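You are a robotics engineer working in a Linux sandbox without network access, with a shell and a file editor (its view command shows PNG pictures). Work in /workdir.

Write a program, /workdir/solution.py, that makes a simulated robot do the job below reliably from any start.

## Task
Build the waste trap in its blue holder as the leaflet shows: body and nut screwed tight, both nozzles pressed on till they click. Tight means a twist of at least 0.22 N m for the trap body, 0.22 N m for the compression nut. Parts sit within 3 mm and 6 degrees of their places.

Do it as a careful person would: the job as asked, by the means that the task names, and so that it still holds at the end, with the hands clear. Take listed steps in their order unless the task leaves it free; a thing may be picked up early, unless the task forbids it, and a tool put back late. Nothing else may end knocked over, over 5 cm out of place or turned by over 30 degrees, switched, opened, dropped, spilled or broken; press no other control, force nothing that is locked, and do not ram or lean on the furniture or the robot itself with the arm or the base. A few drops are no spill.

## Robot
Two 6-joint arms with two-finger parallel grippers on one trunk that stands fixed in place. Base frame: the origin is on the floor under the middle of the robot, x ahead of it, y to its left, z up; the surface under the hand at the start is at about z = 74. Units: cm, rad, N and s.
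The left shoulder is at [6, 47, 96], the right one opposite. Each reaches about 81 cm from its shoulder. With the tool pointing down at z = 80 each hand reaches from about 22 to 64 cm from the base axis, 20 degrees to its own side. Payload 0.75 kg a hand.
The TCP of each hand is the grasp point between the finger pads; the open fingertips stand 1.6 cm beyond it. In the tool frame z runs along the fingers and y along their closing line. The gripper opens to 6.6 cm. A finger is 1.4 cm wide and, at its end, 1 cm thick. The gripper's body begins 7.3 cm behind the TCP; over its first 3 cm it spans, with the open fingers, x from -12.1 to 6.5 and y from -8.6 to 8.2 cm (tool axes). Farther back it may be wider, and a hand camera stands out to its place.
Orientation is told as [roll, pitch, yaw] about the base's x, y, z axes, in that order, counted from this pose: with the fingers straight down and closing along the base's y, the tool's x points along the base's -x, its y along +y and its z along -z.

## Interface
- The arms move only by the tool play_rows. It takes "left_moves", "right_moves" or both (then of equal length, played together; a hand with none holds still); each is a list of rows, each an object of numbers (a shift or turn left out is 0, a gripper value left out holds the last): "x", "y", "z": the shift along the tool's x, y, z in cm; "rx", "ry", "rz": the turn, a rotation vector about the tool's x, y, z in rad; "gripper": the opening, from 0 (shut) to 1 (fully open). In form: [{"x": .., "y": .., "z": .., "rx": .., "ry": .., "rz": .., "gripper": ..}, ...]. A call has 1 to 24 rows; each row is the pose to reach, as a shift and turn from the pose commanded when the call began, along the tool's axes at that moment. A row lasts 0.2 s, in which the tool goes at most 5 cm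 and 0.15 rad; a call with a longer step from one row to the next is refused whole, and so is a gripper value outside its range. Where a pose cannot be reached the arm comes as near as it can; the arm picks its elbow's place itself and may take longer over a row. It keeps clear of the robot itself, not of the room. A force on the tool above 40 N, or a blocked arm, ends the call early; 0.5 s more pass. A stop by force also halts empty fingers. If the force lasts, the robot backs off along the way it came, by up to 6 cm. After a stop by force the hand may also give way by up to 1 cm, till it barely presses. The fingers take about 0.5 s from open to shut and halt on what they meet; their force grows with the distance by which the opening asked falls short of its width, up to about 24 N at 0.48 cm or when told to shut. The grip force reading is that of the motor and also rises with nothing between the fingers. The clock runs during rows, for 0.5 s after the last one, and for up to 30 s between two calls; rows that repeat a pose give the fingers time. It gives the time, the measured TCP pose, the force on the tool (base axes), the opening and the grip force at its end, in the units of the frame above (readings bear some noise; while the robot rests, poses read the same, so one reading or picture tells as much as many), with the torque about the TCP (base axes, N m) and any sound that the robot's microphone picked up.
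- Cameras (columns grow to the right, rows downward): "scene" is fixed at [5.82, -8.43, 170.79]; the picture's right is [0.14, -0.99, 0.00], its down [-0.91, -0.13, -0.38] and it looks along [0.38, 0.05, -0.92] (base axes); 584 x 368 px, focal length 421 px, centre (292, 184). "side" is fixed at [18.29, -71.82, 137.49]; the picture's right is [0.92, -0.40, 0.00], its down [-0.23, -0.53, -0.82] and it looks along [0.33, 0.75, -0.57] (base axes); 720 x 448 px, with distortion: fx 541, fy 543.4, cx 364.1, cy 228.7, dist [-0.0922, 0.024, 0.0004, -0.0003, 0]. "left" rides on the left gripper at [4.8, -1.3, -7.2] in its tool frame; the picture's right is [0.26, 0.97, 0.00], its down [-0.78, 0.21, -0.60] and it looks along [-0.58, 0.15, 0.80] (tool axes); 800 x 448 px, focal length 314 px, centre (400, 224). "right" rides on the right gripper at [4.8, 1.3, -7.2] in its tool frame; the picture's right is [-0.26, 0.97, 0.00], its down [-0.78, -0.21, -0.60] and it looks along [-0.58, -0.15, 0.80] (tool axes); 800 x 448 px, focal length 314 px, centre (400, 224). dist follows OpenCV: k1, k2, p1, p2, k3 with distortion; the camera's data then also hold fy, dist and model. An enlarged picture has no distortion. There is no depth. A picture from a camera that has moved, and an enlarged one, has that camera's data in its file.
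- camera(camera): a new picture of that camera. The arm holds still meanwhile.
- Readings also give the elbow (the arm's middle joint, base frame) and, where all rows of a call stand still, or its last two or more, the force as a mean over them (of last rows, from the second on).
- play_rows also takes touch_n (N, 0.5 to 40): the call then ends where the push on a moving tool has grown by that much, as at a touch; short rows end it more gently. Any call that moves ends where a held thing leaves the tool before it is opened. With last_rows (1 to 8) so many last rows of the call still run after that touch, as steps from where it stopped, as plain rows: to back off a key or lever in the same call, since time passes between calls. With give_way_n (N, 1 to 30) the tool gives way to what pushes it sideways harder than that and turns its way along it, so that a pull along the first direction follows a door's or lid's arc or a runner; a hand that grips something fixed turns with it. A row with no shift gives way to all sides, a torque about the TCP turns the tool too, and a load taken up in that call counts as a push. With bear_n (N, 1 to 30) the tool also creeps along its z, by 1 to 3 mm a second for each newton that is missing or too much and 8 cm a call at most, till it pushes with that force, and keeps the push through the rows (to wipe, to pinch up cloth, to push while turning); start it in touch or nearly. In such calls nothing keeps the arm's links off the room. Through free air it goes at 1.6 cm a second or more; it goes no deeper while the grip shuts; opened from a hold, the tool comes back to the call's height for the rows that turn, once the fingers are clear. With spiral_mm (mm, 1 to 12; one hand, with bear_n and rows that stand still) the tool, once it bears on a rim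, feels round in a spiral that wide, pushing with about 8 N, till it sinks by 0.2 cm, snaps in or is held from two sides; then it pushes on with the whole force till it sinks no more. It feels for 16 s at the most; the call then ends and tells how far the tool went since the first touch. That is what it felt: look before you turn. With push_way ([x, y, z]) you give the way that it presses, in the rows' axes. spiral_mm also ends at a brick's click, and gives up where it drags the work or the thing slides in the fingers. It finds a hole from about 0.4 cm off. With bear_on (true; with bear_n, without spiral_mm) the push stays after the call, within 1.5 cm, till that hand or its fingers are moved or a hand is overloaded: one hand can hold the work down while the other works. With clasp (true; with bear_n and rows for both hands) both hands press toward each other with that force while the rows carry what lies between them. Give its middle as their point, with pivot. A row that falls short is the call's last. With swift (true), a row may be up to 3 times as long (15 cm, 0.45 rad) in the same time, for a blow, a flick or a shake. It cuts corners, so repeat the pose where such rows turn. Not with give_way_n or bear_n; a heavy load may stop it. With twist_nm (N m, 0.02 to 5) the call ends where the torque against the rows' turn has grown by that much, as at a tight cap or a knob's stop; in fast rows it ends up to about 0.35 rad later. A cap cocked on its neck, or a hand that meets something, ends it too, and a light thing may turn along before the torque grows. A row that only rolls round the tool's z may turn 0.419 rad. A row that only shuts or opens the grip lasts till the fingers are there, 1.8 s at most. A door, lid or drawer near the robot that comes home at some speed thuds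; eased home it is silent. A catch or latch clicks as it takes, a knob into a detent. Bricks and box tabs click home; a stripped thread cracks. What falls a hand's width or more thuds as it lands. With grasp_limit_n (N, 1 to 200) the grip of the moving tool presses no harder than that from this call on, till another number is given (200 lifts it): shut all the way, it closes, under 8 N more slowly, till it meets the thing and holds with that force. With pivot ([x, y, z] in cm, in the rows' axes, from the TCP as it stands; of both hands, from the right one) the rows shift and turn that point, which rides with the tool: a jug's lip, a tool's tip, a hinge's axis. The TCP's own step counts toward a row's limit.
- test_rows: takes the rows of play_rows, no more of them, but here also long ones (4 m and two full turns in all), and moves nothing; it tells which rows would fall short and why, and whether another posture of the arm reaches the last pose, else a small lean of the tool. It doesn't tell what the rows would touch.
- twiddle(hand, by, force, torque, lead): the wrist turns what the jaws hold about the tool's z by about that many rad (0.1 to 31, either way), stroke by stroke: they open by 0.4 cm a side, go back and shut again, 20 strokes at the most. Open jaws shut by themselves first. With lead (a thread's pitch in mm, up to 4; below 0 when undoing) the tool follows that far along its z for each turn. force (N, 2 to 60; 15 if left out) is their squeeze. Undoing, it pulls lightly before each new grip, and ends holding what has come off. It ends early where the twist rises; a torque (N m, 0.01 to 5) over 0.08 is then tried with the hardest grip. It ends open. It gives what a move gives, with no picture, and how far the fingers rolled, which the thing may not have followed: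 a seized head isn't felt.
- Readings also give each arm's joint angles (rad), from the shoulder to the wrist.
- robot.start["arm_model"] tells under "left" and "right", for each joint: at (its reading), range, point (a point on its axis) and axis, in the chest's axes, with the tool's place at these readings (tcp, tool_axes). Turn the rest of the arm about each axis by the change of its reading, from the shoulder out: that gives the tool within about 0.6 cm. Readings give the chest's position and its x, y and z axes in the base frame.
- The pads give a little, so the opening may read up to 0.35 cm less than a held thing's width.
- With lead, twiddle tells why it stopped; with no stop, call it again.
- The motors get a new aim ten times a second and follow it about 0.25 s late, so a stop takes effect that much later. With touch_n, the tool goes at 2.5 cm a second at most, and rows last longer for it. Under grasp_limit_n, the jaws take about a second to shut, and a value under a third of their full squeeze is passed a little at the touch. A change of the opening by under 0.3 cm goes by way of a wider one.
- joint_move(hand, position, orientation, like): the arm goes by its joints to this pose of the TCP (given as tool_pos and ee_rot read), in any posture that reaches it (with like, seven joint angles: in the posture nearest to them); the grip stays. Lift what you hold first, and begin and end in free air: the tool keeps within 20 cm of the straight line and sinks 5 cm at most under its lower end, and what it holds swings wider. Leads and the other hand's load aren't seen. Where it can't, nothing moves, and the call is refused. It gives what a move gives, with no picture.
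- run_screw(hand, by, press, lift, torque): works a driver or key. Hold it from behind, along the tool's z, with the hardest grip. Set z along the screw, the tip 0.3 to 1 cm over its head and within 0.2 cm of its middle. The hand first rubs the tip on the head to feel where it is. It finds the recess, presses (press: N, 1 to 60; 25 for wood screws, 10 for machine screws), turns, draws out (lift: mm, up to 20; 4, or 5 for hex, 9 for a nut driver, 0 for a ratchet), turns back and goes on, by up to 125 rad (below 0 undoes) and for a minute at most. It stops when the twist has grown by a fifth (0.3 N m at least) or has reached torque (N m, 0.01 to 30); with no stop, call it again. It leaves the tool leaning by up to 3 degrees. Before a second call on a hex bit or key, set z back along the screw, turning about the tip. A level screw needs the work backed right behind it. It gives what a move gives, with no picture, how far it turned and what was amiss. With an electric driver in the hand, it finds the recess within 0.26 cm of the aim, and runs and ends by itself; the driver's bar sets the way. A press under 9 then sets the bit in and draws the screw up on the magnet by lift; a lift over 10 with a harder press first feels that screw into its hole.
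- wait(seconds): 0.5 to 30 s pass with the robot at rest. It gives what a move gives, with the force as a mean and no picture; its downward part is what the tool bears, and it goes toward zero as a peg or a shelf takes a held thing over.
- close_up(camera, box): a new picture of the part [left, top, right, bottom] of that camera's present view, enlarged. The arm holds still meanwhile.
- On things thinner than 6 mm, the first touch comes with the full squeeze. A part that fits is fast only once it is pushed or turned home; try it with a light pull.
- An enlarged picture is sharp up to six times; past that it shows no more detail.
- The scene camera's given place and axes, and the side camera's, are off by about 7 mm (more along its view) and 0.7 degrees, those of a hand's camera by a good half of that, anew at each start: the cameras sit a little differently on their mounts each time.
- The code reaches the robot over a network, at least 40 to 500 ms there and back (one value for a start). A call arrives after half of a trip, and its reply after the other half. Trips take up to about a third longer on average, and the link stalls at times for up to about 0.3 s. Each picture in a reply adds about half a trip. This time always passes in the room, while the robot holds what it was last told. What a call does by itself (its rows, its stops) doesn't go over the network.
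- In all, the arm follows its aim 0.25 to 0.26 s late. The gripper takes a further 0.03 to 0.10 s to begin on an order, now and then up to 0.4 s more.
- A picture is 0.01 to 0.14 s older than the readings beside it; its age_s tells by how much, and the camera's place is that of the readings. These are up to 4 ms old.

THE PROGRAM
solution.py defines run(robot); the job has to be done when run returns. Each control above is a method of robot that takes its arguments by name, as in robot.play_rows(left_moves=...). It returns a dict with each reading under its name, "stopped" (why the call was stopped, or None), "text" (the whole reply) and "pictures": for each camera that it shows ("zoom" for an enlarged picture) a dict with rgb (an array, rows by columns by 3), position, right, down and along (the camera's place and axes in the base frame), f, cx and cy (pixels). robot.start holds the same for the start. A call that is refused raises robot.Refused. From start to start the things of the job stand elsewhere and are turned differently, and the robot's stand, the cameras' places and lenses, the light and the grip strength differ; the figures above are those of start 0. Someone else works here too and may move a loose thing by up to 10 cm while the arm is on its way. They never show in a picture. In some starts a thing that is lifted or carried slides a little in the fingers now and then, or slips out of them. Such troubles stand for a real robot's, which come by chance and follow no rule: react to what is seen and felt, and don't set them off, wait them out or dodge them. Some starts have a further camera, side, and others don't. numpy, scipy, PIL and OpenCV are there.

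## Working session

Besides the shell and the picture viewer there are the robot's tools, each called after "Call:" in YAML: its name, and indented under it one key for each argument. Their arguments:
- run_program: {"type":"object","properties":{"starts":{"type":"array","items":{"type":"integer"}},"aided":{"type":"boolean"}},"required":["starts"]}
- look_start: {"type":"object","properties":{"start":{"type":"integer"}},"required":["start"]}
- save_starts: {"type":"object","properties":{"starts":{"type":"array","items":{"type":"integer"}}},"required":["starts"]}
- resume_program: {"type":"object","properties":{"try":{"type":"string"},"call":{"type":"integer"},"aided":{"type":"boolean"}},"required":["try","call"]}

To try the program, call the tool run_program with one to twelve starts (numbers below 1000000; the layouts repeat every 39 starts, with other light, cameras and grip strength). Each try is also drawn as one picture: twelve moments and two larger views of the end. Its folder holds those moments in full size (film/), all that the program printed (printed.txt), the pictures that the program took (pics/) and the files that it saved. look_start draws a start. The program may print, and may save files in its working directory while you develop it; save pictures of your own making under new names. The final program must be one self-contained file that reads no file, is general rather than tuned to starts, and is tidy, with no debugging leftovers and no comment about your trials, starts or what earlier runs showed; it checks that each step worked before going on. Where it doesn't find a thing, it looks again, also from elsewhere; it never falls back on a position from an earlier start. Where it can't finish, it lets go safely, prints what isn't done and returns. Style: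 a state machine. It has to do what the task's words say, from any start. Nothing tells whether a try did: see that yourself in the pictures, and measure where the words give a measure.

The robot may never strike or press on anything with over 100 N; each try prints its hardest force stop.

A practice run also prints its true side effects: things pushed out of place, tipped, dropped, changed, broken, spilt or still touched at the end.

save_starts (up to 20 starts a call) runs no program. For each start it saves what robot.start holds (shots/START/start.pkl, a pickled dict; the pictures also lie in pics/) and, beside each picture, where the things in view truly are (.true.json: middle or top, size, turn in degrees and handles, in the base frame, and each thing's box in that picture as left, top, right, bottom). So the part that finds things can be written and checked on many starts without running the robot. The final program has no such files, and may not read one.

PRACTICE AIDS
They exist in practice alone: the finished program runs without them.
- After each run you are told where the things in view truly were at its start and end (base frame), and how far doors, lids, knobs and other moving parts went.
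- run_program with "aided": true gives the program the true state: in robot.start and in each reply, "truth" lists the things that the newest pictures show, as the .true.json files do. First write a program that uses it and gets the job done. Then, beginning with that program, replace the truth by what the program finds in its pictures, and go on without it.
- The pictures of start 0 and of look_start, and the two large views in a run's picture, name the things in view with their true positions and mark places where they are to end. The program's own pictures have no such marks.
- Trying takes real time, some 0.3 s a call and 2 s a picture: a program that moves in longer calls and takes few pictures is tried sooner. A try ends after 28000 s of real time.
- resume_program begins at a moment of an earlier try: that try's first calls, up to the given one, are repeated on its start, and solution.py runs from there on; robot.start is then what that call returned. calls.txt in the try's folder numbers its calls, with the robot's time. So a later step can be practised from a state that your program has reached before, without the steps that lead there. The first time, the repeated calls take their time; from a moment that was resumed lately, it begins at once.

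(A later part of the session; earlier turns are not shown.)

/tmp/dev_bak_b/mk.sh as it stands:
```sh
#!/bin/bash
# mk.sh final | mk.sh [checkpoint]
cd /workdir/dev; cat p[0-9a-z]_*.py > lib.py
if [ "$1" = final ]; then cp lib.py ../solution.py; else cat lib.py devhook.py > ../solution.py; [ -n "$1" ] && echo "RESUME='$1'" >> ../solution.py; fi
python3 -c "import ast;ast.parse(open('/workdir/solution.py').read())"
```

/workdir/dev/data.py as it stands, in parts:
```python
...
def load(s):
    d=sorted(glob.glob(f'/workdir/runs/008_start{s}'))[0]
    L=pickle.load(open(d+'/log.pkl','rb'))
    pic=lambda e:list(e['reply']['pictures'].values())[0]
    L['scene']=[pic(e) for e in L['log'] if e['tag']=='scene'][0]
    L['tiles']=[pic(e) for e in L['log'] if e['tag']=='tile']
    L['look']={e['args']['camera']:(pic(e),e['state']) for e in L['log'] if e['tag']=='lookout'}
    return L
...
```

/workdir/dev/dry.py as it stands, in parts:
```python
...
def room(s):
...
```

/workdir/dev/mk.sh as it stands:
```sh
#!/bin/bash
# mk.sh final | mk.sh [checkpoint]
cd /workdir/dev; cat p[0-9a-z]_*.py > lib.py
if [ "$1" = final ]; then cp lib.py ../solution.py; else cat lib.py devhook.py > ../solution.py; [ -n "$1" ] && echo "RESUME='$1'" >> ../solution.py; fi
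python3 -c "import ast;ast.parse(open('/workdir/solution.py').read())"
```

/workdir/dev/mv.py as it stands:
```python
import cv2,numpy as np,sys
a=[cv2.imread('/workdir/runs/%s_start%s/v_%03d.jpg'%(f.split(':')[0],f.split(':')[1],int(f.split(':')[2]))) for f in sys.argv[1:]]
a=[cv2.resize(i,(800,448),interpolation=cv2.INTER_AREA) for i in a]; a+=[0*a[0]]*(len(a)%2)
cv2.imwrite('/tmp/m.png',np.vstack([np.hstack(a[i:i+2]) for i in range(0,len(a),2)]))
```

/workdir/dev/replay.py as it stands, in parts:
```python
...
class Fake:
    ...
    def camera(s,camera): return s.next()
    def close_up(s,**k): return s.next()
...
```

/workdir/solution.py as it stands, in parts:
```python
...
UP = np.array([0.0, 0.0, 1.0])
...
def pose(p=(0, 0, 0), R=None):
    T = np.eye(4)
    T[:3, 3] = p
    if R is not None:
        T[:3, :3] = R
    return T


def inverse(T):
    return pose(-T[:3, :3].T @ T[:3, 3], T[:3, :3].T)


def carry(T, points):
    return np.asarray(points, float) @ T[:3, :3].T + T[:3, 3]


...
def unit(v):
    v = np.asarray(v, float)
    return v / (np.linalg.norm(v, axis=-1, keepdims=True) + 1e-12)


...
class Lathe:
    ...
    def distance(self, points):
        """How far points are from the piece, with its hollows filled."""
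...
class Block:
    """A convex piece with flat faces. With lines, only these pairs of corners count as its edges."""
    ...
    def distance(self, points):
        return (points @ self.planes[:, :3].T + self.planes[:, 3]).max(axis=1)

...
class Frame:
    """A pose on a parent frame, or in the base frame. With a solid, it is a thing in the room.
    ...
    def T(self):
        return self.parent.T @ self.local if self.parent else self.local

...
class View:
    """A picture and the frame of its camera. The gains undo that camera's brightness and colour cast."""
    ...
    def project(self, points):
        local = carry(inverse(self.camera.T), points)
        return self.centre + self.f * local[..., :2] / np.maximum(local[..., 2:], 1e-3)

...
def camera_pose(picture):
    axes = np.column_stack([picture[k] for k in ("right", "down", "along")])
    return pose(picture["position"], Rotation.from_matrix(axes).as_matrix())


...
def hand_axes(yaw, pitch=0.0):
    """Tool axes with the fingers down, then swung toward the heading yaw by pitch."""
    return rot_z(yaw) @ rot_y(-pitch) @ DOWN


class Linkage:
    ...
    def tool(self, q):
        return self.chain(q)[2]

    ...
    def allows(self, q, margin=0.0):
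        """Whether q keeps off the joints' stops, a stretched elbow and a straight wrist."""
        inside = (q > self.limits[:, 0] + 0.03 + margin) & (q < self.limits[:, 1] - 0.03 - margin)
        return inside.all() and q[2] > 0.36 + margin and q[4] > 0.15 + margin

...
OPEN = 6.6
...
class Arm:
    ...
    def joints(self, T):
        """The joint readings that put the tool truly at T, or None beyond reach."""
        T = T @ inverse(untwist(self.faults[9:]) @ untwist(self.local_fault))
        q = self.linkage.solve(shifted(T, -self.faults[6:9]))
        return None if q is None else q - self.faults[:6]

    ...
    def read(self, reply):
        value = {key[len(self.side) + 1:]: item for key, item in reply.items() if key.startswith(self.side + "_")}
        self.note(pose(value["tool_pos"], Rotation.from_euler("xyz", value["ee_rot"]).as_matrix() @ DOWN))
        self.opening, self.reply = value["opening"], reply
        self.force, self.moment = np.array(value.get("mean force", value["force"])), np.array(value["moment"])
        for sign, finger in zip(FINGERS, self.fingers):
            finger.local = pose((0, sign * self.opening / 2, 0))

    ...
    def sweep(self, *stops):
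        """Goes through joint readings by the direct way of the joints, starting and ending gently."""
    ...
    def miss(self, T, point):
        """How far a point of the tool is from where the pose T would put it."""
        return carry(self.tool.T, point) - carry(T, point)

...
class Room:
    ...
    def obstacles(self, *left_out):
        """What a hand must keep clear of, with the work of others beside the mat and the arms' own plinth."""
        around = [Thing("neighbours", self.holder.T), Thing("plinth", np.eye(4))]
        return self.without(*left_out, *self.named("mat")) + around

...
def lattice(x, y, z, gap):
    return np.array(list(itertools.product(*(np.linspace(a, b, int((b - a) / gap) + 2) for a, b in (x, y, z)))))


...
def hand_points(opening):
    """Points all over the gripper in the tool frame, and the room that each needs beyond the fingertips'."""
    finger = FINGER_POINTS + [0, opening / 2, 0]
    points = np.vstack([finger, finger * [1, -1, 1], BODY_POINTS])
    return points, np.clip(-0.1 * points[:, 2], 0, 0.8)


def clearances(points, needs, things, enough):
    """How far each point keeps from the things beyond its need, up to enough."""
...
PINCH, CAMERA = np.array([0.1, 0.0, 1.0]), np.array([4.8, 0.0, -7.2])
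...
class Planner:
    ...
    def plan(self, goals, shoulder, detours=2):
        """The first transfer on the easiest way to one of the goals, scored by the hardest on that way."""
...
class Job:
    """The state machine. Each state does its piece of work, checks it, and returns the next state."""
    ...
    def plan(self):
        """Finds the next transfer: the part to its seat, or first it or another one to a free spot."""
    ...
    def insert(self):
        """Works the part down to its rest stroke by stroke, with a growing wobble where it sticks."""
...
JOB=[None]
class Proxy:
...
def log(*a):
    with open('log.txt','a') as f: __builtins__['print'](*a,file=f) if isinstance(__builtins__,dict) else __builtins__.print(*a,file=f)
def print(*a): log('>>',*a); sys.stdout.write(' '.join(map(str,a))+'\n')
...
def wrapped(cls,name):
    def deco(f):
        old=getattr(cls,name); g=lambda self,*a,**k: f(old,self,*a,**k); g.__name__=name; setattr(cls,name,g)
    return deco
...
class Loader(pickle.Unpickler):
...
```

```bash
cd /workdir/runs/028_start211; ls | head -30 | tr '\n' ' '; ls | wc -l; sed -n 390,402p calls.txt | cut -c1-260; grep "wind" log.txt | head -30 | cut -c1-120; df -h /workdir | tail -1
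```

```text
calls.txt ck_011_choose.pkl ck_039_choose.pkl ck_063_choose.pkl ck_091_choose.pkl ck_108_choose.pkl ck_132_screw.pkl ck_179_choose.pkl ck_227_choose.pkl ck_250_screw.pkl ck_303_choose.pkl ck_335_choose.pkl ck_361_choose.pkl ck_387_choose.pkl ck_437_choose.pkl ck_468_choose.pkl ck_481_choose.pkl ck_503_choose.pkl film film.png log.txt pics printed.txt solution.py v_007.jpg v_014.jpg v_016.jpg v_018.jpg v_025.jpg v_027.jpg 124
390 1003.5 s play_rows
391 1004.0 s camera
392 1009.1 s play_rows
393 1009.5 s camera
394 1014.5 s play_rows
395 1016.4 s play_rows
396 1018.1 s play_rows
397 1019.9 s play_rows
398 1021.7 s play_rows
399 1023.1 s play_rows
400 1025.7 s play_rows
401 1027.1 s play_rows
402 1033.3 s play_rows
  . wind 4.50 got 4.49 M 0.07 [-0.2   0.05  4.89] lean 0.7 yaw -158 F [-12.  15.  -0.] op 4.36
  . wind 0.92 got 0.92 M 0.01 [-0.01  0.22  4.93] lean 0.3 yaw 150 F [-4.  6.  1.] op 4.36
  . wind 4.50 got 4.49 M 0.06 [-0.14 -0.33  4.86] lean 0.5 yaw -107 F [  8. -11.   9.] op 4.31
  . wind 0.91 got 0.91 M 0.06 [-0.04  0.16  4.76] lean 0.4 yaw -159 F [1. 0. 5.] op 4.31
  . wind 3.56 got 3.55 M 0.10 [ 0.22 -0.39  4.63] lean 1.1 yaw 0 F [-0.  0. 10.] op 4.3
  . wind 0.80 got 0.80 M 0.07 [-0.04 -0.25  4.57] lean 0.5 yaw -46 F [-13.  17.   6.] op 4.3
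  . wind 0.80 got 0.67 M 0.02 [-0.07  0.12  4.5 ] lean 0.2 yaw -84 F [-10.  11.   0.] op 4.3
  . wind 4.50 got 4.49 M 0.06 [-0.36  0.41  7.1 ] lean 0.5 yaw 103 F [-14.  18.  -1.] op 5.23
  . wind 0.91 got 0.91 M 0.08 [-0.18  0.29  7.02] lean 0.6 yaw 51 F [ 6. -7.  1.] op 5.23
  . wind 4.50 got 4.49 M 0.02 [-0.47  0.48  6.58] lean 0.7 yaw 151 F [ 14. -16.   3.] op 5.16
  . wind 0.91 got 0.91 M 0.06 [-0.16  0.33  6.49] lean 0.7 yaw 99 F [  9. -11.   2.] op 5.16
  . wind 3.31 got 3.30 M 0.08 [-0.37  0.    6.46] lean 0.9 yaw -89 F [-10.  14.  -1.] op 5.14
  . wind 0.80 got 0.80 M 0.04 [-0.38  0.17  6.42] lean 0.9 yaw -135 F [  9. -11.   2.] op 5.14
  . wind 0.80 got 0.80 M 0.06 [-0.28  0.04  6.43] lean 0.6 yaw 179 F [-4.  5. -0.] op 5.14
  . wind 0.49 got 0.10 M 0.01 [-0.28  0.05  6.41] lean 0.5 yaw 174 F [ 3. -3.  0.] op 5.14
/dev/vda        252G  3.1G   79G   4% /
```

```bash
cd /workdir/dev; python3 mv.py 028:211:391 028:211:393 028:211:410 028:211:412; ls ../runs/028_start211/pics | sed -n 1,5p; ls ../runs/028_start211/film
```

```text
000_left.json
000_left.png
000_right.json
000_right.png
000_scene.json
00_0s.png
01_52s.png
02_104s.png
03_151s.png
04_216s.png
05_313s.png
06_487s.png
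07_645s.png
08_804s.png
09_947s.png
10_1150s.png
11_1279s.png
```

View /tmp/m.png

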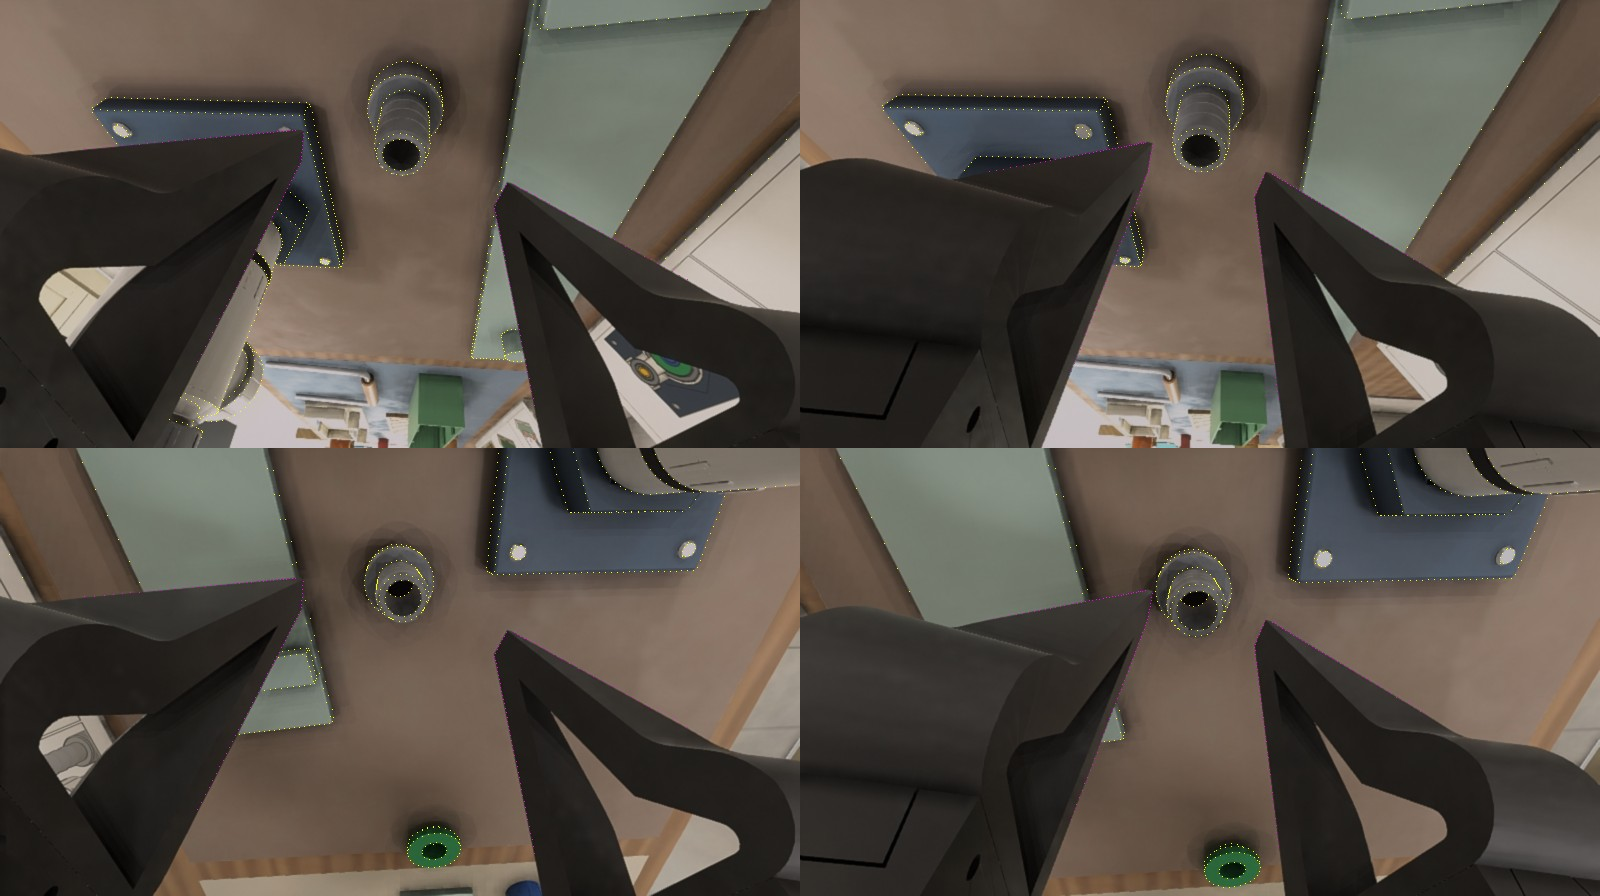

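```bash
cd /workdir/dev; cat dry.py | head -40; cat replay.py | head -30; cat ../runs/028_start211/pics/393*json | head -40 | tr -d ' \n' | cut -c1-600
```

```text
# dry run of planner and routes: dry.py MODE rooms...   MODE: plain | moved | fallen[:name]
import sys; ARGS=sys.argv[1:]; sys.argv=sys.argv[:1]
exec(open('/workdir/dev/plantest.py').read().split("def load(")[0])
def room(s):
    r=type('R',(),{})(); r.start=pickle.load(open(f'/workdir/shots/{s}/start.pkl','rb')); j=Job(r)
    L=pickle.load(open(f'/workdir/dev/rooms/{s}.pkl','rb')); H=L[0][1]
    if not any(n=='board' for n,_ in L): L.append(('board',pose(H[:3,3]+(17,0,0))))
    j.room.things=[Thing(n,T) for n,T in L]; j.room.holder=j.room.things[0]
    for t in j.room.things:
        if t.name=='leaflet' and abs(t.T[0,3]-H[0,3]-31)<.01: t.local=shifted(t.T,(-3,0,0))
        if t.name=='valve' and lean(t.T)>2.5: t.local=resting('valve',t.middle,np.eye(3))
        if t.name=='pipe' and t.T[2,3]>76 and lean(t.T)<.2: t.local=shifted(t.T,UP*(74.78-t.T[2,3]))
    for a in j.arms: put(a,a.home); a.opening=OPEN
    B=j.room.named('board')[0]; j.hidden={}
    if s in(13,16,17,19,24):
        t=j.room.named('seal')[0]; t.local=dropped('seal',t.T,j.room.things)
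        t=j.room.named('cone')[0]; t.local=dropped('cone',t.T,j.room.things)
    for n,c,tilt in {21:[('washer',(63.1,-4.5,75),24)],12:[('cone',(64.6,9.4,75),18)],9:[('washer',(52.9,4.3,75),24)],1:[('cone',(57.6,7.1,75.1),22)],6:[('cone',(63.3,15.9,75),19)],14:[('cone',(65.6,-11,75),19)],19:[('washer',(47.8,-5.1,74.8),13)]}.get(s,[]):
        t=j.room.named(n)[0]; l=carry(inverse(B.T),c); d=B.T[:3,0]*np.sign(l[0]) if abs(l[1])<18 else B.T[:3,1]*np.sign(l[1])
        if s==19: d=unit((c-H[:3,3])*[1,1,0])
        R=swing(UP,UP+np.tan(np.radians(tilt))*d); j.hidden[t]=dropped(n,pose(c-R@t.solid.middle,R)); t.local=resting(n,np.array(c),np.eye(3))
        t.local=dropped(n,t.T,j.room.things)
    return j
def put(arm,q): arm.q=q; arm.tool.local=arm.true(q)
def go(j,arm,T):
    for o in j.arms:
        if o is not arm and np.abs(o.q-o.home).max()>.1:
            if route(o,o.home,j.room.obstacles()) is None: return '!HOME'
            put(o,o.home)
    q=arm.joints(T)
    if q is None or not arm.linkage.allows(q): return '!REACH'
    r=route(arm,q,j.room.obstacles(arm.held)); put(arm,q)
    return '!ROUTE' if r is None else ''
def free_spot(j,p,R,near,dice,radius):
    for _ in range(200):
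        pt=near+np.r_[dice.uniform(-radius,radius,2),0]; T=dropped(p.name,resting(p.name,pt,R),j.room.things)
        rel=pt-j.room.holder.T[:3,3]
        if -11<rel[0]<13 and abs(rel[1])<28 and gap(Thing(p.name,T),j.room.obstacles(p))>.3: return T
    return p.T
def through(j,mode,seed=0):
import sys,json,glob,pickle,time; sys.path.insert(0,'/workdir/dev')
from lib import *
np.set_printoptions(precision=2,suppress=True,linewidth=200)
def picture(g):
    p=json.load(open(g[:-3]+'json')); p['rgb']=cv2.imread(g)[:,:,::-1].copy(); return p
class Fake:
    def __init__(s,d):
        s.files=[f for f in sorted(glob.glob(f'/workdir/runs/{d}/pics/*.png')) if not f.rsplit('/',1)[1].startswith('000')]
        n=int(d.split('start')[1]); s.start=pickle.load(open(f'/workdir/shots/{n}/start.pkl','rb'))
    def next(s):
        f=s.files.pop(0); return {'pictures':{f.rsplit('_',1)[1][:-4]:picture(f)}}
    def camera(s,camera): return s.next()
    def close_up(s,**k): return s.next()
def draw(view,room,spacing=5.0):
    im=np.clip(view.rgb[:,:,::-1],0,255).astype(np.uint8).copy()
    for t in room:
        for p in Outline(view,t,room,spacing).pixels:
            q=p.round().astype(int); im[q[1],q[0]]=(0,255,255) if hasattr(t,'name') else (255,0,255)
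    return im
def surveyed(d):
    r=Fake(d); job=Job(r); room=job.room; v=room.overview(); room.revise(v)
    for arm,f in zip(job.arms,r.files): arm.note(camera_pose(picture(f))@inverse(arm.mount))
    return job,v
_reg=Room.register
def reg(self,arm,view,shown):
    t=time.time(); m=_reg(self,arm,view,shown); print(f'  register {m:.2f} {time.time()-t:.1f}s',end=' '); return m
Room.register=reg
if __name__=='__main__':
    ims=[]
    for d in sys.argv[1:]:
{"position":[28.73,17.05,86.29],"right":[0.8505,0.5178,-0.0925],"down":[0.4007,-0.5239,0.7516],"along":[0.3408,-0.6763,-0.653],"f":314.5,"cx":400.0,"cy":224.0,"age_s":0.038}
```

```bash
cd /workdir/dev; cat > /tmp/c1.py <<'E'
import sys; sys.path.insert(0,'/workdir/dev')
exec(open('/workdir/runs/028_start211/solution.py').read())
j=Loader(open('/workdir/runs/028_start211/ck_387_choose.pkl','rb')).load(); JOB[0]=j
j.plan(); w=j.way; T=w.ends[0]; print(w.score,w.arm.side,T[:3,3],T[:3,:3], w.arm.joints(T))
pts,needs=hand_points(w.hold.wide); P=carry(T,pts)
for t in j.room.obstacles(w.thing):
    c=clearances(P,0*needs,[t],4.0); k=c.argmin()
    if c[k]<4: print(t.name,round(c[k],2),pts[k],P[k])
    loc=carry(inverse(T),carry(t.T,t.solid.corners))
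    if t.built and t.name in('pipe','nut','body','valve'):
        for z0,z1 in((-7.3,0),(-10.4,-7.3),(-14,-10.4),(-20,-14)):
            m=(loc[:,2]>z0)&(loc[:,2]<=z1)
            if m.any():
                k=np.abs(loc[m,1]).argmin(); print('   ',t.name,z0,z1,loc[m][k])
E
python3 /tmp/c1.py; rm -f log.txt
```

```text
-0.23252703910031391 left [51.16  7.63 77.33] [[ 0.25  0.97 -0.05]
 [ 0.95 -0.26 -0.19]
 [-0.2   0.   -0.98]] [ 0.64  1.1   0.73  0.25  1.24 -1.25]
holder 1.57 [-0.75 -2.94  0.8 ] [48.09  7.53 76.69]
board 1.66 [1.05 2.94 0.8 ] [54.22  7.71 76.34]
pipe 2.66 [ -3.3  -8.6 -10.4] [42.55  8.73 88.18]
    pipe -7.3 0 [-10.57  -6.02  -6.51]
    pipe -10.4 -7.3 [-15.89  -5.01  -9.89]
    pipe -14 -10.4 [-16.52  -5.   -12.93]
    pipe -20 -14 [-12.61  -5.51 -15.78]
body 2.12 [-9.9 -2.8 -7.3] [46.32  0.38 86.45]
    body -7.3 0 [-14.84  -4.09  -2.94]
    body -10.4 -7.3 [-11.09  -5.42  -8.12]
nut 2.12 [-9.9 -2.8 -7.3] [46.32  0.38 86.45]
    nut -7.3 0 [-10.14  -4.9   -7.  ]
    nut -10.4 -7.3 [-10.58  -4.91  -9.16]
    valve -14 -10.4 [-16.24  -5.45 -12.94]
    valve -20 -14 [-16.49  -5.65 -14.12]
    valve -14 -10.4 [ -7.14  -8.1  -13.45]
    valve -20 -14 [ -7.41  -8.09 -14.77]
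cone 2.72 [-9.9  -2.8  -9.53] [46.43  0.81 88.64]
```

```bash
cd /workdir/dev; bash mk.sh /workdir/runs/028_start211/ck_387_choose.pkl; cat >> ../solution.py <<'E'
@wrapped(Arm,'send')
def _(old,self,*a,**k):
    old(self,*a,**k); j=JOB[0]
    log('  send',j.robot.n,'miss',self.miss(j.part.T@j.way.hold.T,PINCH),'F',self.force,'M',self.moment)
@wrapped(Job,'recover')
def _(old,self):
    for c in('scene','side'):
        try: self.robot.camera(camera=c)
        except Exception as e: log(e)
    self.robot.camera(camera='left'); self.robot.camera(camera='right'); return None
@wrapped(Job,'hover')
def _(old,self): return None
E
ls ../runs/028_start211/pics/000*
```

```text
../runs/028_start211/pics/000_left.json
../runs/028_start211/pics/000_left.png
../runs/028_start211/pics/000_right.json
../runs/028_start211/pics/000_right.png
../runs/028_start211/pics/000_scene.json
../runs/028_start211/pics/000_scene.png
../runs/028_start211/pics/000_side.json
../runs/028_start211/pics/000_side.png
```

Call:
resume_program:
  try: "028_start211"
  call: 387
  aided: true

```text
start 211: the program ran to its end; ended at 1074 s after 18 calls; force stops 2, the hardest at 40 N; side effects: none; picture: runs/029_start211/film.png
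truly, at the start (base frame, cm): trap bottom middle [38.2, 16.8, 76.8], turned 179.0 degrees; crumb catcher middle [39.4, 25.9, 76.5], turned 20.0 degrees; large seal middle [59.0, 11.8, 75.8], turned -84.0 degrees; cone washer middle [34.1, 2.2, 74.4], turned 35.0 degrees; inlet pipe middle [57.9, -8.3, 80.5], turned 5.0 degrees; check valve middle [31.6, 11.5, 75.4], turned -2.0 degrees; check valve middle [49.6, -19.5, 75.4], turned -44.0 degrees; inlet washer middle [48.5, 27.0, 74.6], turned 45.0 degrees; trap body middle [49.3, 17.0, 77.9], turned -100.0 degrees; compression nut middle [42.9, -8.7, 75.1], turned 146.0 degrees; hose nozzle middle [51.0, 7.3, 76.2], turned -145.0 degrees; hose nozzle middle [30.7, -13.3, 76.2], turned -140.0 degrees; cloth rail middle [39.9, -37.7, 74.7], turned -90.0 degrees; white jet middle [33.7, 34.4, 74.6], turned -90.0 degrees; hub nut middle [40.0, 35.0, 74.9], turned -90.0 degrees; white jet middle [33.7, 39.1, 74.6], turned -90.0 degrees
truly, at the end (base frame, cm): trap bottom middle [39.7, 12.0, 76.8], turned -87.0 degrees; crumb catcher middle [39.6, 12.2, 78.6], turned 140.0 degrees; large seal middle [39.7, 12.0, 78.2], turned -8.0 degrees; cone washer middle [40.5, 24.8, 74.4], turned 5.0 degrees; inlet pipe middle [41.0, 1.3, 81.0], turned 93.0 degrees; check valve middle [31.6, 11.5, 75.4], turned -2.0 degrees; check valve middle [35.7, -8.0, 74.8], turned 155.0 degrees; inlet washer middle [48.5, 27.0, 74.6], turned 45.0 degrees; trap body middle [40.9, 13.0, 82.4], turned 36.0 degrees; compression nut middle [39.5, -17.5, 75.1], turned 140.0 degrees; hose nozzle middle [51.0, 7.3, 76.2], turned -145.0 degrees; hose nozzle middle [30.7, -13.3, 76.2], turned -140.0 degrees; parts board middle [60.5, -3.2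, 75.5], turned -84.0 degrees; leaflet middle [78.0, 2.4, 87.3], turned -89.0 degrees; bearing washer middle [48.0, 35.8, 75.7], turned -90.0 degrees; hub nut middle [40.0, 35.0, 74.9], turned -90.0 degrees
Setback: the fingers don't get round the nozzle
```

```bash
cd /workdir/dev; bash mk.sh; cat > /tmp/solution_probe.py <<'E'
def run(robot):
    job=JOB[0]=Job(Proxy(robot)); L,R=job.arms
    R.sweep(R.home); L.sweep(L.home)
    k=0
    for yaw,pitch in ((-1.2,0),(-1.2-np.pi/2,0),(0.3,0),(-1.2,1.3)):
        T=pose((42,12,100),hand_axes(yaw,pitch)); L.sweep(L.joints(T))
        c=carry(T,[0,0,-10]); e=c+np.array([-8,-33,2.]); z=unit(c-e)
        # right camera looking at c
        down=unit(-UP-z*(-UP@z)); C=pose(e,np.column_stack([np.cross(down,z),down,z]))
        q=R.joints(C@inverse(R.mount)); log(q)
        if q is not None and R.linkage.allows(q): R.sweep(q)
        for cam in('right','side','scene'):
            try: p=robot.camera(camera=cam)['pictures'][cam]
            except Exception: continue
            v=View(p,Frame(camera_pose(p))); px=v.project(carry(L.tool.T,hand_points(OPEN)[0]))
            if cam!='right':
                lo,hi=px.min(0)-25,px.max(0)+25; p=robot.close_up(camera=cam,box=[*np.maximum(lo,0).tolist(),*np.minimum(hi,v.size).tolist()])['pictures']['zoom']
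                v=View(p,Frame(camera_pose(p))); px=v.project(carry(L.tool.T,hand_points(OPEN)[0]))
            im=np.clip(p['rgb'][:,:,::-1]*1.0,0,255); im=(255*(im/255)**0.6).astype(np.uint8).copy()
            for a in px.round().astype(int): cv2.circle(im,tuple(a.tolist()),1,(0,255,255),-1)
            cv2.imwrite(f'v_{k}{cam}.jpg',im)
        k+=1
E
cat /tmp/solution_probe.py >> ../solution.py
```

```text
(no output)
```

Call:
run_program:
  starts: [211]
  aided: true

```text
start 211: the program ran to its end; ended at 66 s after 33 calls; force stops 0; side effects: none; picture: runs/030_start211/film.png
truly, at the start (base frame, cm): trap bottom middle [38.2, 16.8, 76.8], turned 179.0 degrees; crumb catcher middle [39.4, 25.9, 76.5], turned 20.0 degrees; large seal middle [59.0, 11.8, 75.8], turned -84.0 degrees; cone washer middle [34.1, 2.2, 74.4], turned 35.0 degrees; inlet pipe middle [57.9, -8.3, 80.5], turned 5.0 degrees; check valve middle [31.6, 11.5, 75.4], turned -2.0 degrees; check valve middle [49.6, -19.5, 75.4], turned -44.0 degrees; inlet washer middle [48.5, 27.0, 74.6], turned 45.0 degrees; trap body middle [49.3, 17.0, 77.9], turned -100.0 degrees; compression nut middle [42.9, -8.7, 75.1], turned 146.0 degrees; hose nozzle middle [51.0, 7.3, 76.2], turned -145.0 degrees; hose nozzle middle [30.7, -13.3, 76.2], turned -140.0 degrees; cloth rail middle [39.9, -37.7, 74.7], turned -90.0 degrees; white jet middle [33.7, 34.4, 74.6], turned -90.0 degrees; hub nut middle [40.0, 35.0, 74.9], turned -90.0 degrees; white jet middle [33.7, 39.1, 74.6], turned -90.0 degrees
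truly, at the end (base frame, cm): trap bottom middle [38.2, 16.8, 76.8], turned 179.0 degrees; crumb catcher middle [39.4, 25.9, 76.5], turned 20.0 degrees; large seal middle [59.0, 11.8, 75.8], turned -84.0 degrees; cone washer middle [34.1, 2.2, 74.4], turned 35.0 degrees; inlet pipe middle [57.9, -8.3, 80.5], turned 5.0 degrees; check valve middle [31.6, 11.5, 75.4], turned -2.0 degrees; check valve middle [49.6, -19.5, 75.4], turned -44.0 degrees; inlet washer middle [48.5, 27.0, 74.6], turned 45.0 degrees; trap body middle [49.3, 17.0, 77.9], turned -100.0 degrees; compression nut middle [42.9, -8.7, 75.1], turned 146.0 degrees; hose nozzle middle [51.0, 7.3, 76.2], turned -145.0 degrees; hose nozzle middle [30.7, -13.3, 76.2], turned -140.0 degrees; hub nut middle [40.0, 35.0, 74.9], turned -90.0 degrees; white jet middle [33.7, 34.4, 74.6], turned -90.0 degrees; parts board middle [60.5, -3.2, 75.5], turned -84.0 degrees; bearing washer middle [48.0, 35.8, 75.7], turned -90.0 degrees
```

```bash
cd /workdir/dev; bash mk.sh; cat ../runs/030_start211/log.txt | cut -c1-150; ls ../runs/030_start211/v_*; python3 - <<'E'
import cv2,numpy as np,glob
fs=sorted(glob.glob('/workdir/runs/030_start211/v_*right.jpg'))+sorted(glob.glob('/workdir/runs/030_start211/v_*side.jpg'))
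ims=[]
for f in fs:
    im=cv2.imread(f)
    if 'right' in f: im=im[:,150:650]
    s=min(450/im.shape[1],450/im.shape[0]); im=cv2.resize(im,None,fx=s,fy=s); c=np.zeros((450,450,3),np.uint8); c[:im.shape[0],:im.shape[1]]=im[:450,:450]; ims.append(c)
cv2.imwrite('/tmp/m.png',np.vstack([np.hstack(ims[:4]),np.hstack(ims[4:8])]))
E
```

```text
[0.61 0.23 2.21 2.56 1.59 0.18]
[0.61 0.23 2.21 2.56 1.59 0.18]
[0.61 0.23 2.21 2.56 1.59 0.18]
[ 0.88  0.51  2.08  2.77  1.65 -0.03]
../runs/030_start211/v_0right.jpg
../runs/030_start211/v_0scene.jpg
../runs/030_start211/v_0side.jpg
../runs/030_start211/v_1right.jpg
../runs/030_start211/v_1scene.jpg
../runs/030_start211/v_1side.jpg
../runs/030_start211/v_2right.jpg
../runs/030_start211/v_2scene.jpg
../runs/030_start211/v_2side.jpg
../runs/030_start211/v_3right.jpg
../runs/030_start211/v_3scene.jpg
../runs/030_start211/v_3side.jpg
```

View /tmp/m.png

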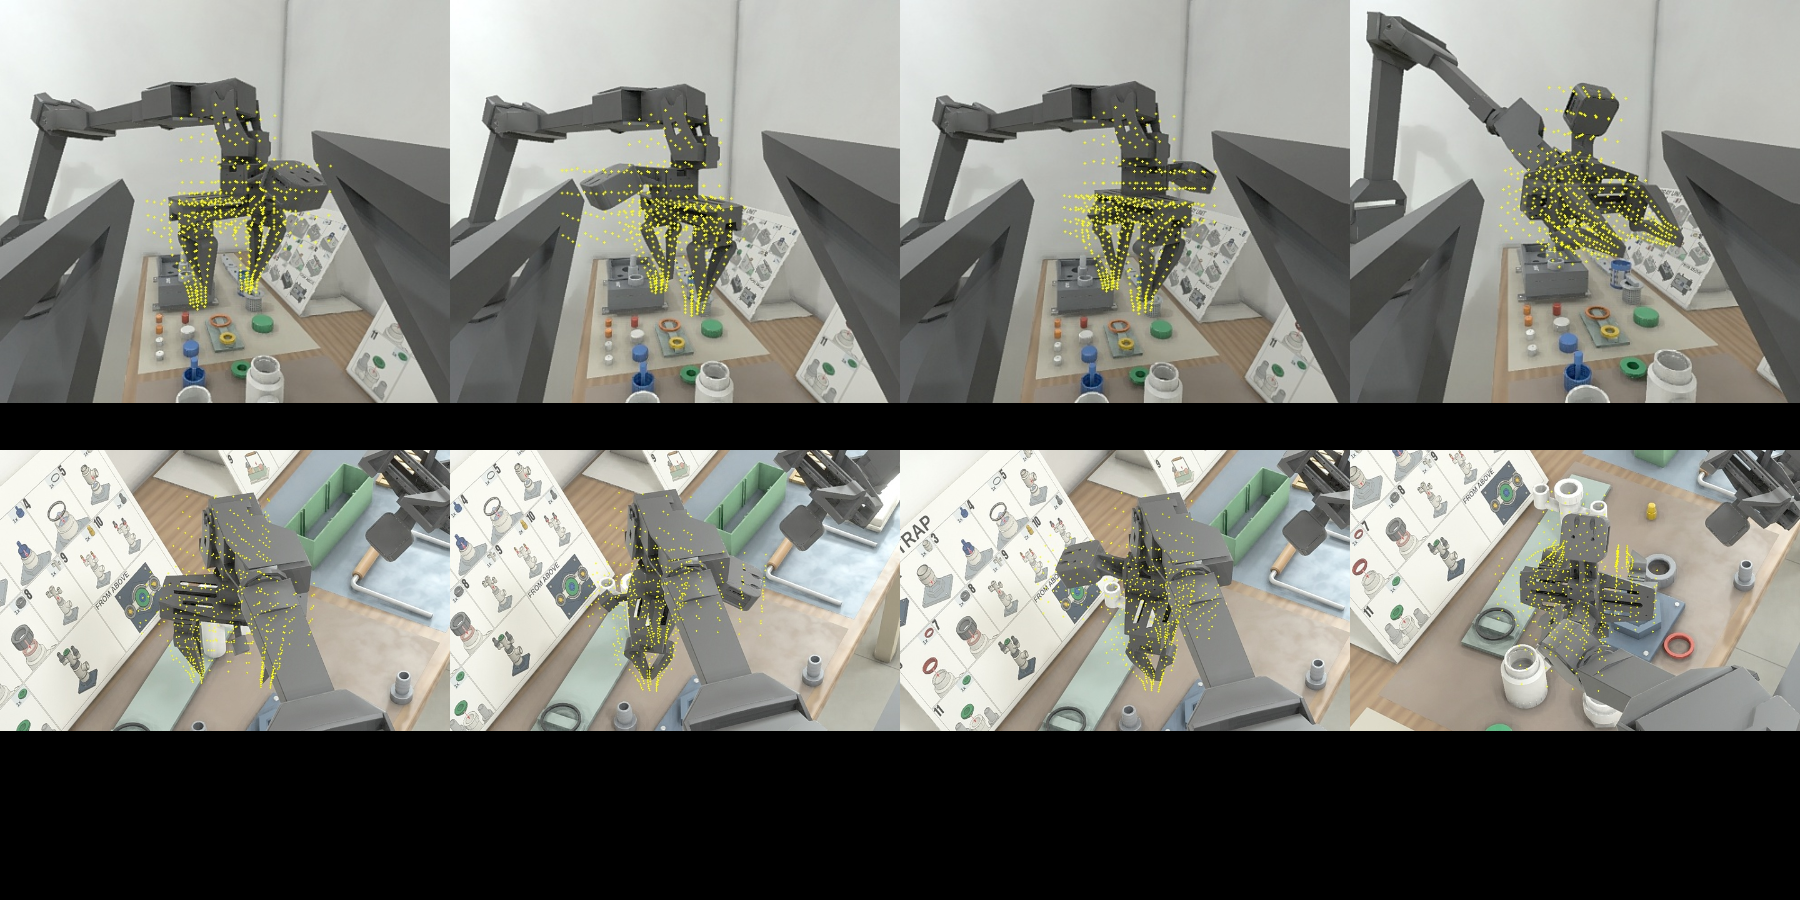

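```bash
cd /workdir/dev; python3 - <<'E'
import re,glob,numpy as np
for f in sorted(glob.glob('/workdir/runs/028_start*/log.txt')):
    st=None; out=[]
    for l in open(f):
        m=re.match(r'([a-z_]+) \[(\d+)\]',l)
        if m: st=m.group(1)
        m=re.match(r'  \. grip (\S+) of (\S+) \[(.*)\]',l)
        if m and st=='fetch': out.append([float(x) for x in m.group(3).split()])
    o=np.array(out); print(f[-16:-8],len(o),'xy',np.linalg.norm(o[:,:2],axis=1).round(2).tolist(),'\n     z',o[:,2].tolist())
E
```

```text
start195 14 xy [0.08, 0.05, 0.03, 0.06, 0.03, 0.11, 0.01, 0.08, 0.09, 0.08, 0.1, 0.08, 0.02, 0.07] 
     z [0.03, 0.09, -0.07, -0.0, -0.11, -0.09, 0.03, 0.11, 0.01, -0.05, -0.08, 0.02, 0.08, -0.09]
start200 14 xy [0.08, 0.07, 0.12, 0.09, 0.04, 0.07, 0.1, 0.1, 0.09, 0.06, 0.08, 0.09, 0.06, 0.01] 
     z [0.0, 0.06, -0.06, 0.0, 0.03, 0.07, -0.07, -0.1, 0.02, 0.06, -0.02, 0.01, 0.09, 0.08]
start203 15 xy [0.16, 0.06, 0.08, 0.09, 0.12, 0.11, 0.11, 0.06, 0.1, 0.04, 0.04, 0.01, 0.07, 0.04, 0.01] 
     z [-0.23, 0.01, -0.08, 0.11, -0.07, -0.05, -0.01, -0.08, -0.1, 0.09, -0.01, -0.1, 0.11, -0.08, 0.05]
start206 17 xy [0.09, 0.01, 0.08, 0.09, 0.04, 0.02, 0.07, 0.04, 0.06, 0.05, 0.05, 0.06, 0.11, 0.01, 0.08, 0.11, 0.08] 
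     z [-0.1, -0.05, 0.04, 0.0, -0.13, -0.02, -0.12, -0.11, 0.01, 0.1, -0.06, 0.03, -0.05, -0.01, 0.09, -0.06, 0.06]
start207 13 xy [0.04, 0.08, 0.04, 0.02, 0.02, 0.06, 0.1, 0.08, 0.09, 0.12, 0.01, 0.04, 0.09] 
     z [0.06, 0.01, -0.02, -0.04, 0.02, -0.03, -0.25, -0.04, 0.1, -0.17, -0.11, -0.12, -0.01]
start209 13 xy [0.08, 0.01, 0.04, 0.11, 0.07, 0.08, 0.03, 0.08, 0.06, 0.06, 0.05, 0.12, 0.02] 
     z [0.08, 0.09, -0.05, -0.11, -0.0, 0.06, 0.09, 0.0, 0.09, 0.04, -0.03, -0.0, -0.05]
start210 15 xy [0.06, 0.07, 0.08, 0.01, 0.07, 0.1, 0.08, 0.09, 0.12, 0.05, 0.08, 0.06, 0.11, 0.08, 0.07] 
     z [0.12, 0.01, -0.05, -0.1, 0.04, 0.05, -0.03, -0.0, -0.0, -0.03, 0.08, -0.02, 0.11, -0.06, 0.12]
start211 14 xy [0.1, 0.09, 0.11, 0.04, 0.11, 0.04, 0.07, 0.09, 0.05, 0.04, 0.08, 0.06, 0.04, 0.05] 
     z [0.0, -0.06, 0.0, 0.11, -0.06, -0.1, -0.06, 0.05, -0.01, -0.05, 0.08, -0.0, -0.06, -0.0]
start213 14 xy [0.05, 0.1, 0.09, 0.09, 0.11, 0.06, 0.08, 0.04, 0.09, 0.04, 0.09, 0.03, 0.1, 0.06] 
     z [-0.08, -0.06, 0.09, -0.05, -0.02, -0.06, -0.12, 0.01, -0.04, 0.08, 0.11, 0.09, 0.07, 0.06]
start215 14 xy [0.12, 0.09, 0.08, 0.05, 0.05, 0.06, 0.09, 0.03, 0.05, 0.09, 0.1, 0.04, 0.08, 0.09] 
     z [-0.04, 0.04, 0.05, 0.02, -0.06, -0.07, 0.04, -0.08, 0.03, -0.01, -0.02, 0.02, 0.02, -0.06]
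start217 12 xy [0.11, 0.12, 0.02, 0.04, 0.03, 0.12, 0.07, 0.04, 0.1, 0.06, 0.05, 0.04] 
     z [0.01, 0.08, -0.08, -0.08, 0.11, -0.11, -0.0, 0.02, 0.08, 0.12, 0.07, -0.05]
start218 16 xy [0.1, 0.05, 0.12, 0.11, 0.02, 0.11, 0.08, 0.04, 0.06, 0.06, 0.07, 0.02, 0.09, 0.08, 0.04, 0.11] 
     z [-0.09, -0.09, -0.11, 0.09, 0.01, -0.07, -0.05, -0.11, -0.01, -0.01, 0.05, 0.1, 0.02, -0.11, -0.04, -0.09]
```

```bash
cd /workdir/runs; grep -h "Setback" 0*/log.txt | sed 's/[0-9]//g' | sort | uniq -c | sort -rn | head -30; grep -l "get round" 0*/log.txt; ls | cut -c1-3 | uniq -c | tr '\n' ';'
```

```text
     20 >> Setback: there is no clear way
     14 >> Setback: there is no way to grip the nozzle
     13 >> Setback: the bottom has left the fingers
     13 >> Setback: a place is out of reach
     10 >> Setback: there is no way to grip the washer
      6 >> Setback: the nozzle isn't home yet
      5 >> Setback: there is no way to grip the bottom
      5 >> Setback: the cone doesn't go in
      5 >> Setback: the bottom doesn't go in
      3 >> Setback: the fingers haven't got the nut as they should
      3 >> Setback: the fingers don't get round the nozzle
      3 >> Setback: the fingers don't get round the bottom
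      2 >> Setback: the nozzle isn't at its place
      2 >> Setback: the fingers haven't got the valve as they should
      2 >> Setback: the bottom isn't home yet
      1 >> Setback: the left hand was stopped on its way
      1 >> Setback: the fingers don't get round the washer
      1 >> Setback: the cone isn't home yet
      1 >> Setback: the catcher isn't home yet
      1 >> Setback: the bottom doesn't show between the fingers
024_start88/log.txt
024_start93/log.txt
026_start123/log.txt
027_start161/log.txt
028_start211/log.txt
029_start211/log.txt
      1 001;      1 003;      1 004;      1 005;      1 007;     12 008;      2 009;      3 010;      2 011;      2 012;      1 013;      4 014;      1 015;      2 016;      2 017;      1 018;      3 019;      2 020;      1 021;      2 022;     12 023;     12 024;      4 025;     12 026;     12 027;     12 028;      1 029;      1 030;
```

```bash
cd /workdir/runs; for d in 024_start88 024_start93 026_start123; do echo == $d; grep -B12 -A3 "get round" $d/log.txt | grep -E "plan|Setback|fetch|\?|!" | cut -c1-170; done; for d in 026*; do grep -H Setback $d/log.txt | cut -c1-100 | uniq -c; done
```

```text
== 024_start88
  plan right score -2.22 pitch -123 detour True from [34.14  1.66 75.58] lean 103 nozzle to [ 32.43 -15.93  75.62] lean 90 cpu 54.3
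fetch [712] t=1665 nozzle
>> Setback: the fingers don't get round the nozzle
== 024_start93
  ? pin pipe 0.55 -> 0.64 moved [ 0.07 -0.1  -0.02] lean 1->0
  plan left score -1.10 pitch -11 detour False from [44.66  5.92 74.62] lean 0 washer to [36.43  1.13 94.76] lean 0 cpu 1.1
fetch [469] t=1087 washer
>> Setback: the fingers don't get round the washer
== 026_start123
  plan left score -0.00 pitch 11 detour False from [33.47 -8.03 76.83] lean 0 bottom to [41.92  5.74 75.2 ] lean 0 cpu 4.1
fetch [14] t=40 bottom
>> Setback: the fingers don't get round the bottom
      1 026_start117/log.txt:>> Setback: the bottom has left the fingers
      4 026_start117/log.txt:>> Setback: the bottom doesn't go in
      1 026_start117/log.txt:>> Setback: the bottom isn't home yet
      1 026_start117/log.txt:>> Setback: the bottom doesn't go in
      1 026_start117/log.txt:>> Setback: a place is out of reach
      2 026_start117/log.txt:>> Setback: there is no way to grip the bottom
      1 026_start123/log.txt:>> Setback: the fingers don't get round the bottom
      1 026_start128/log.txt:>> Setback: the cone isn't home yet
      1 026_start131/log.txt:>> Setback: the cone doesn't go in
      1 026_start138/log.txt:>> Setback: the cone doesn't go in
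```

```bash
cd /workdir/runs; sed -n 1,32p 026_start123/log.txt | cut -c1-170; grep -B8 -A8 "get round" 024_start93/log.txt | cut -c1-170; cd ../dev; python3 mv.py 024:93:473 024:93:475 026:123:16 026:123:18; ls ../runs/024_start93/v_47* ../runs/026_start123/v_0[12]*
```

```text
survey [0] t=0 bottom
choose [11] t=24 bottom
  . look 14 r [0.59 0.13 0.07] [0.3 0.7 0.1] 
  plan left score -0.00 pitch 11 detour False from [33.47 -8.03 76.83] lean 0 bottom to [41.92  5.74 75.2 ] lean 0 cpu 4.1
fetch [14] t=40 bottom
  . look 18 l [-0.02  0.06  0.08] [ 0.1  0.2 -0.1] 
  . pin bottom 0.55
  . look 20 l [-0.    0.03  0.03] [ 0.  0. -0.] 
  . pin bottom 0.55
>> Setback: the fingers don't get round the bottom
recover [25] t=69 bottom
search [28] t=72 bottom
choose [35] t=80 bottom
  . look 37 r [ 0.    0.2  -0.02] [-0.5 -0.3 -0. ] 
  plan right score -0.17 pitch 20 detour False from [33.46 -8.   76.8 ] lean 1 bottom to [41.92  5.74 75.2 ] lean 0 cpu 2.9
fetch [37] t=86 bottom
  . look 39 r [ 0.04 -0.07  0.03] [ 0.3 -0.  -0. ] 
  . pin bottom 0.56
  . look 41 r [ 0.04 -0.    0.02] [-0. -0.  0.] 
  . pin bottom 0.56
  . grip 5.52 of 5.64 [ 0.02  0.03 -0.04]
  . look 46 r [-0.01 -0.01  0.01] [ 0. -0. -0.] 
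  . pin bottom 0.51
hover [46] t=104 bottom
  . look 48 r [0.05 0.07 0.09] [-0.2  0.1 -0.1] 
  . pin bottom 0.54
  . look 50 r [-0.01  0.01 -0.01] [-0. -0. -0.] 
  . pin bottom 0.54
  . after [-0.   -0.03  3.9 ] lean 0.1 yaw 1 F [-3. -3. -1.] op 5.52
insert [50] t=114 bottom
  . touch [-0.14 -0.35  2.72] lean 0.7 yaw 0 F [-11. -17.   2.] op 5.52
  . touch [0.05 0.02 2.04] lean 0.2 yaw 1 F [-14. -23.   4.] op 5.52
  . truth bottom [ 0.2 -0.2] 75.2 t0 y150; catcher [ 0.3 -0.2] 77.3 t0 y-9; seal [ 0.3 -0.1] 79.2 t0 y-122; cone [ 0.3 -0.2] 87.1 t0 y103; pipe [ 0.3 -0.2] 83.7 t0 y89; v
choose [469] t=1087 washer
  plan left score -1.10 pitch -11 detour False from [44.66  5.92 74.62] lean 0 washer to [36.43  1.13 94.76] lean 0 cpu 1.1
fetch [469] t=1087 washer
  . look 473 l [-0.02 -0.01  0.03] [-0.  0. -0.] 
  . pin washer 0.79
  . look 475 l [-0.01 -0.   -0.01] [ 0.1 -0.   0. ] 
  . pin washer 0.77
>> Setback: the fingers don't get round the washer
recover [480] t=1113 washer
search [483] t=1117 washer
choose [491] t=1122 washer
  plan left score -1.37 pitch 40 detour False from [44.71  5.95 74.63] lean 1 washer to [36.43  1.13 94.76] lean 0 cpu 1.5
fetch [491] t=1122 washer
  . look 494 l [ 0.04 -0.05 -0.01] [0. 0. 0.] 
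  . pin washer 0.69
choose [495] t=1138 washer
../runs/024_start93/v_473.jpg
../runs/024_start93/v_475.jpg
../runs/026_start123/v_014.jpg
../runs/026_start123/v_018.jpg
../runs/026_start123/v_020.jpg[ WARN:0@0.033] global loadsave.cpp:275 findDecoder imread_('/workdir/runs/026_start123/v_016.jpg'): can't open/read file: check file path/integrity
Traceback (most recent call last):
  File "/workdir/dev/mv.py", line 3, in <module>
    a=[cv2.resize(i,(800,448),interpolation=cv2.INTER_AREA) for i in a]; a+=[0*a[0]]*(len(a)%2)
       ~~~~~~~~~~^^^^^^^^^^^^^^^^^^^^^^^^^^^^^^^^^^^^^^^^^^
cv2.error: OpenCV(4.12.0) /io/opencv/modules/imgproc/src/resize.cpp:4208: error: (-215:Assertion failed) !ssize.empty() in function 'resize'
```

```bash
cd /workdir/dev; cat > /tmp/c1.py <<'E'
import sys; ARG=sys.argv[1:]
exec(open(f'/workdir/runs/{ARG[0]}/solution.py').read())
j=Loader(open(f'/workdir/runs/{ARG[0]}/{ARG[1]}','rb')).load(); JOB[0]=j
j.plan(); w=j.way; T=w.ends[0]; print(w.score,w.arm.side,T[:3,3],np.degrees(w.hold.pitch), w.arm.joints(T))
pts,needs=hand_points(w.hold.wide); P=carry(T,pts)
def dense(t):
    out=[]
    for pc in t.solid.pieces:
        if isinstance(pc,Lathe):
            line=np.vstack([np.linspace(a,b,int(np.linalg.norm(b-a)/.4)+2) for a,b in zip(pc.a,pc.b)])
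            out.append(carry(pc.at,[[r*np.cos(a),r*np.sin(a),z] for r,z in line for a in np.arange(36)*np.pi/18]))
        else: out.append(pc.corners)
    return np.vstack(out)
hull=Block(np.vstack([lattice((-3.3, 2.6), (-8.6, 8.6), (-10.4, -7.2), 2.0),lattice((-12.2, -3), (-2.8, 2.8), (-14, -9.3), 2.5),lattice((-3, 3), (-3, 3), (-15, -10), 3.0)]),0)
for t in j.room.obstacles(w.thing):
    c=np.min([pc.distance(carry(inverse(t.T),P)) for pc in t.solid.pieces],axis=0); k=c.argmin()
    loc=carry(inverse(T),carry(t.T,dense(t))); h=hull.distance(loc)
    if c[k]<3.5 or h.min()<3: print(t.name,round(c[k],2),pts[k],'hull',h.min().round(2),loc[h.argmin()])
E
python3 /tmp/c1.py 024_start93 ck_469_choose.pkl;  python3 /tmp/c1.py 028_start211 ck_387_choose.pkl; rm -f log.txt
```

```text
-0.23252703910031391 left [51.16  7.63 77.33] 11.459155902616466 [ 0.64  1.1   0.73  0.25  1.24 -1.25]
holder 1.57 [-0.75 -2.94  0.8 ] hull 8.77 [-4.71 -6.6   1.48]
board 1.66 [1.05 2.94 0.8 ] hull 7.29 [8.57 9.32 0.09]
pipe 2.66 [ -3.3  -8.6 -10.4] hull 0.87 [ -6.23  -7.69 -11.9 ]
body 2.12 [-9.9 -2.8 -7.3] hull 0.82 [-9.16 -5.76 -7.82]
nut 2.12 [-9.9 -2.8 -7.3] hull 0.42 [-9.09 -5.33 -8.34]
valve 4.24 [ -3.3  -8.6 -10.4] hull 2.38 [ -6.97  -8.18 -13.36]
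cone 2.72 [-9.9  -2.8  -9.53] hull 0.93 [-9.4  -5.74 -8.57]Traceback (most recent call last):
  File "/tmp/c1.py", line 4, in <module>
    j.plan(); w=j.way; T=w.ends[0]; print(w.score,w.arm.side,T[:3,3],np.degrees(w.hold.pitch), w.arm.joints(T))
                         ^^^^^^
AttributeError: 'Transfer' object has no attribute 'ends'
```

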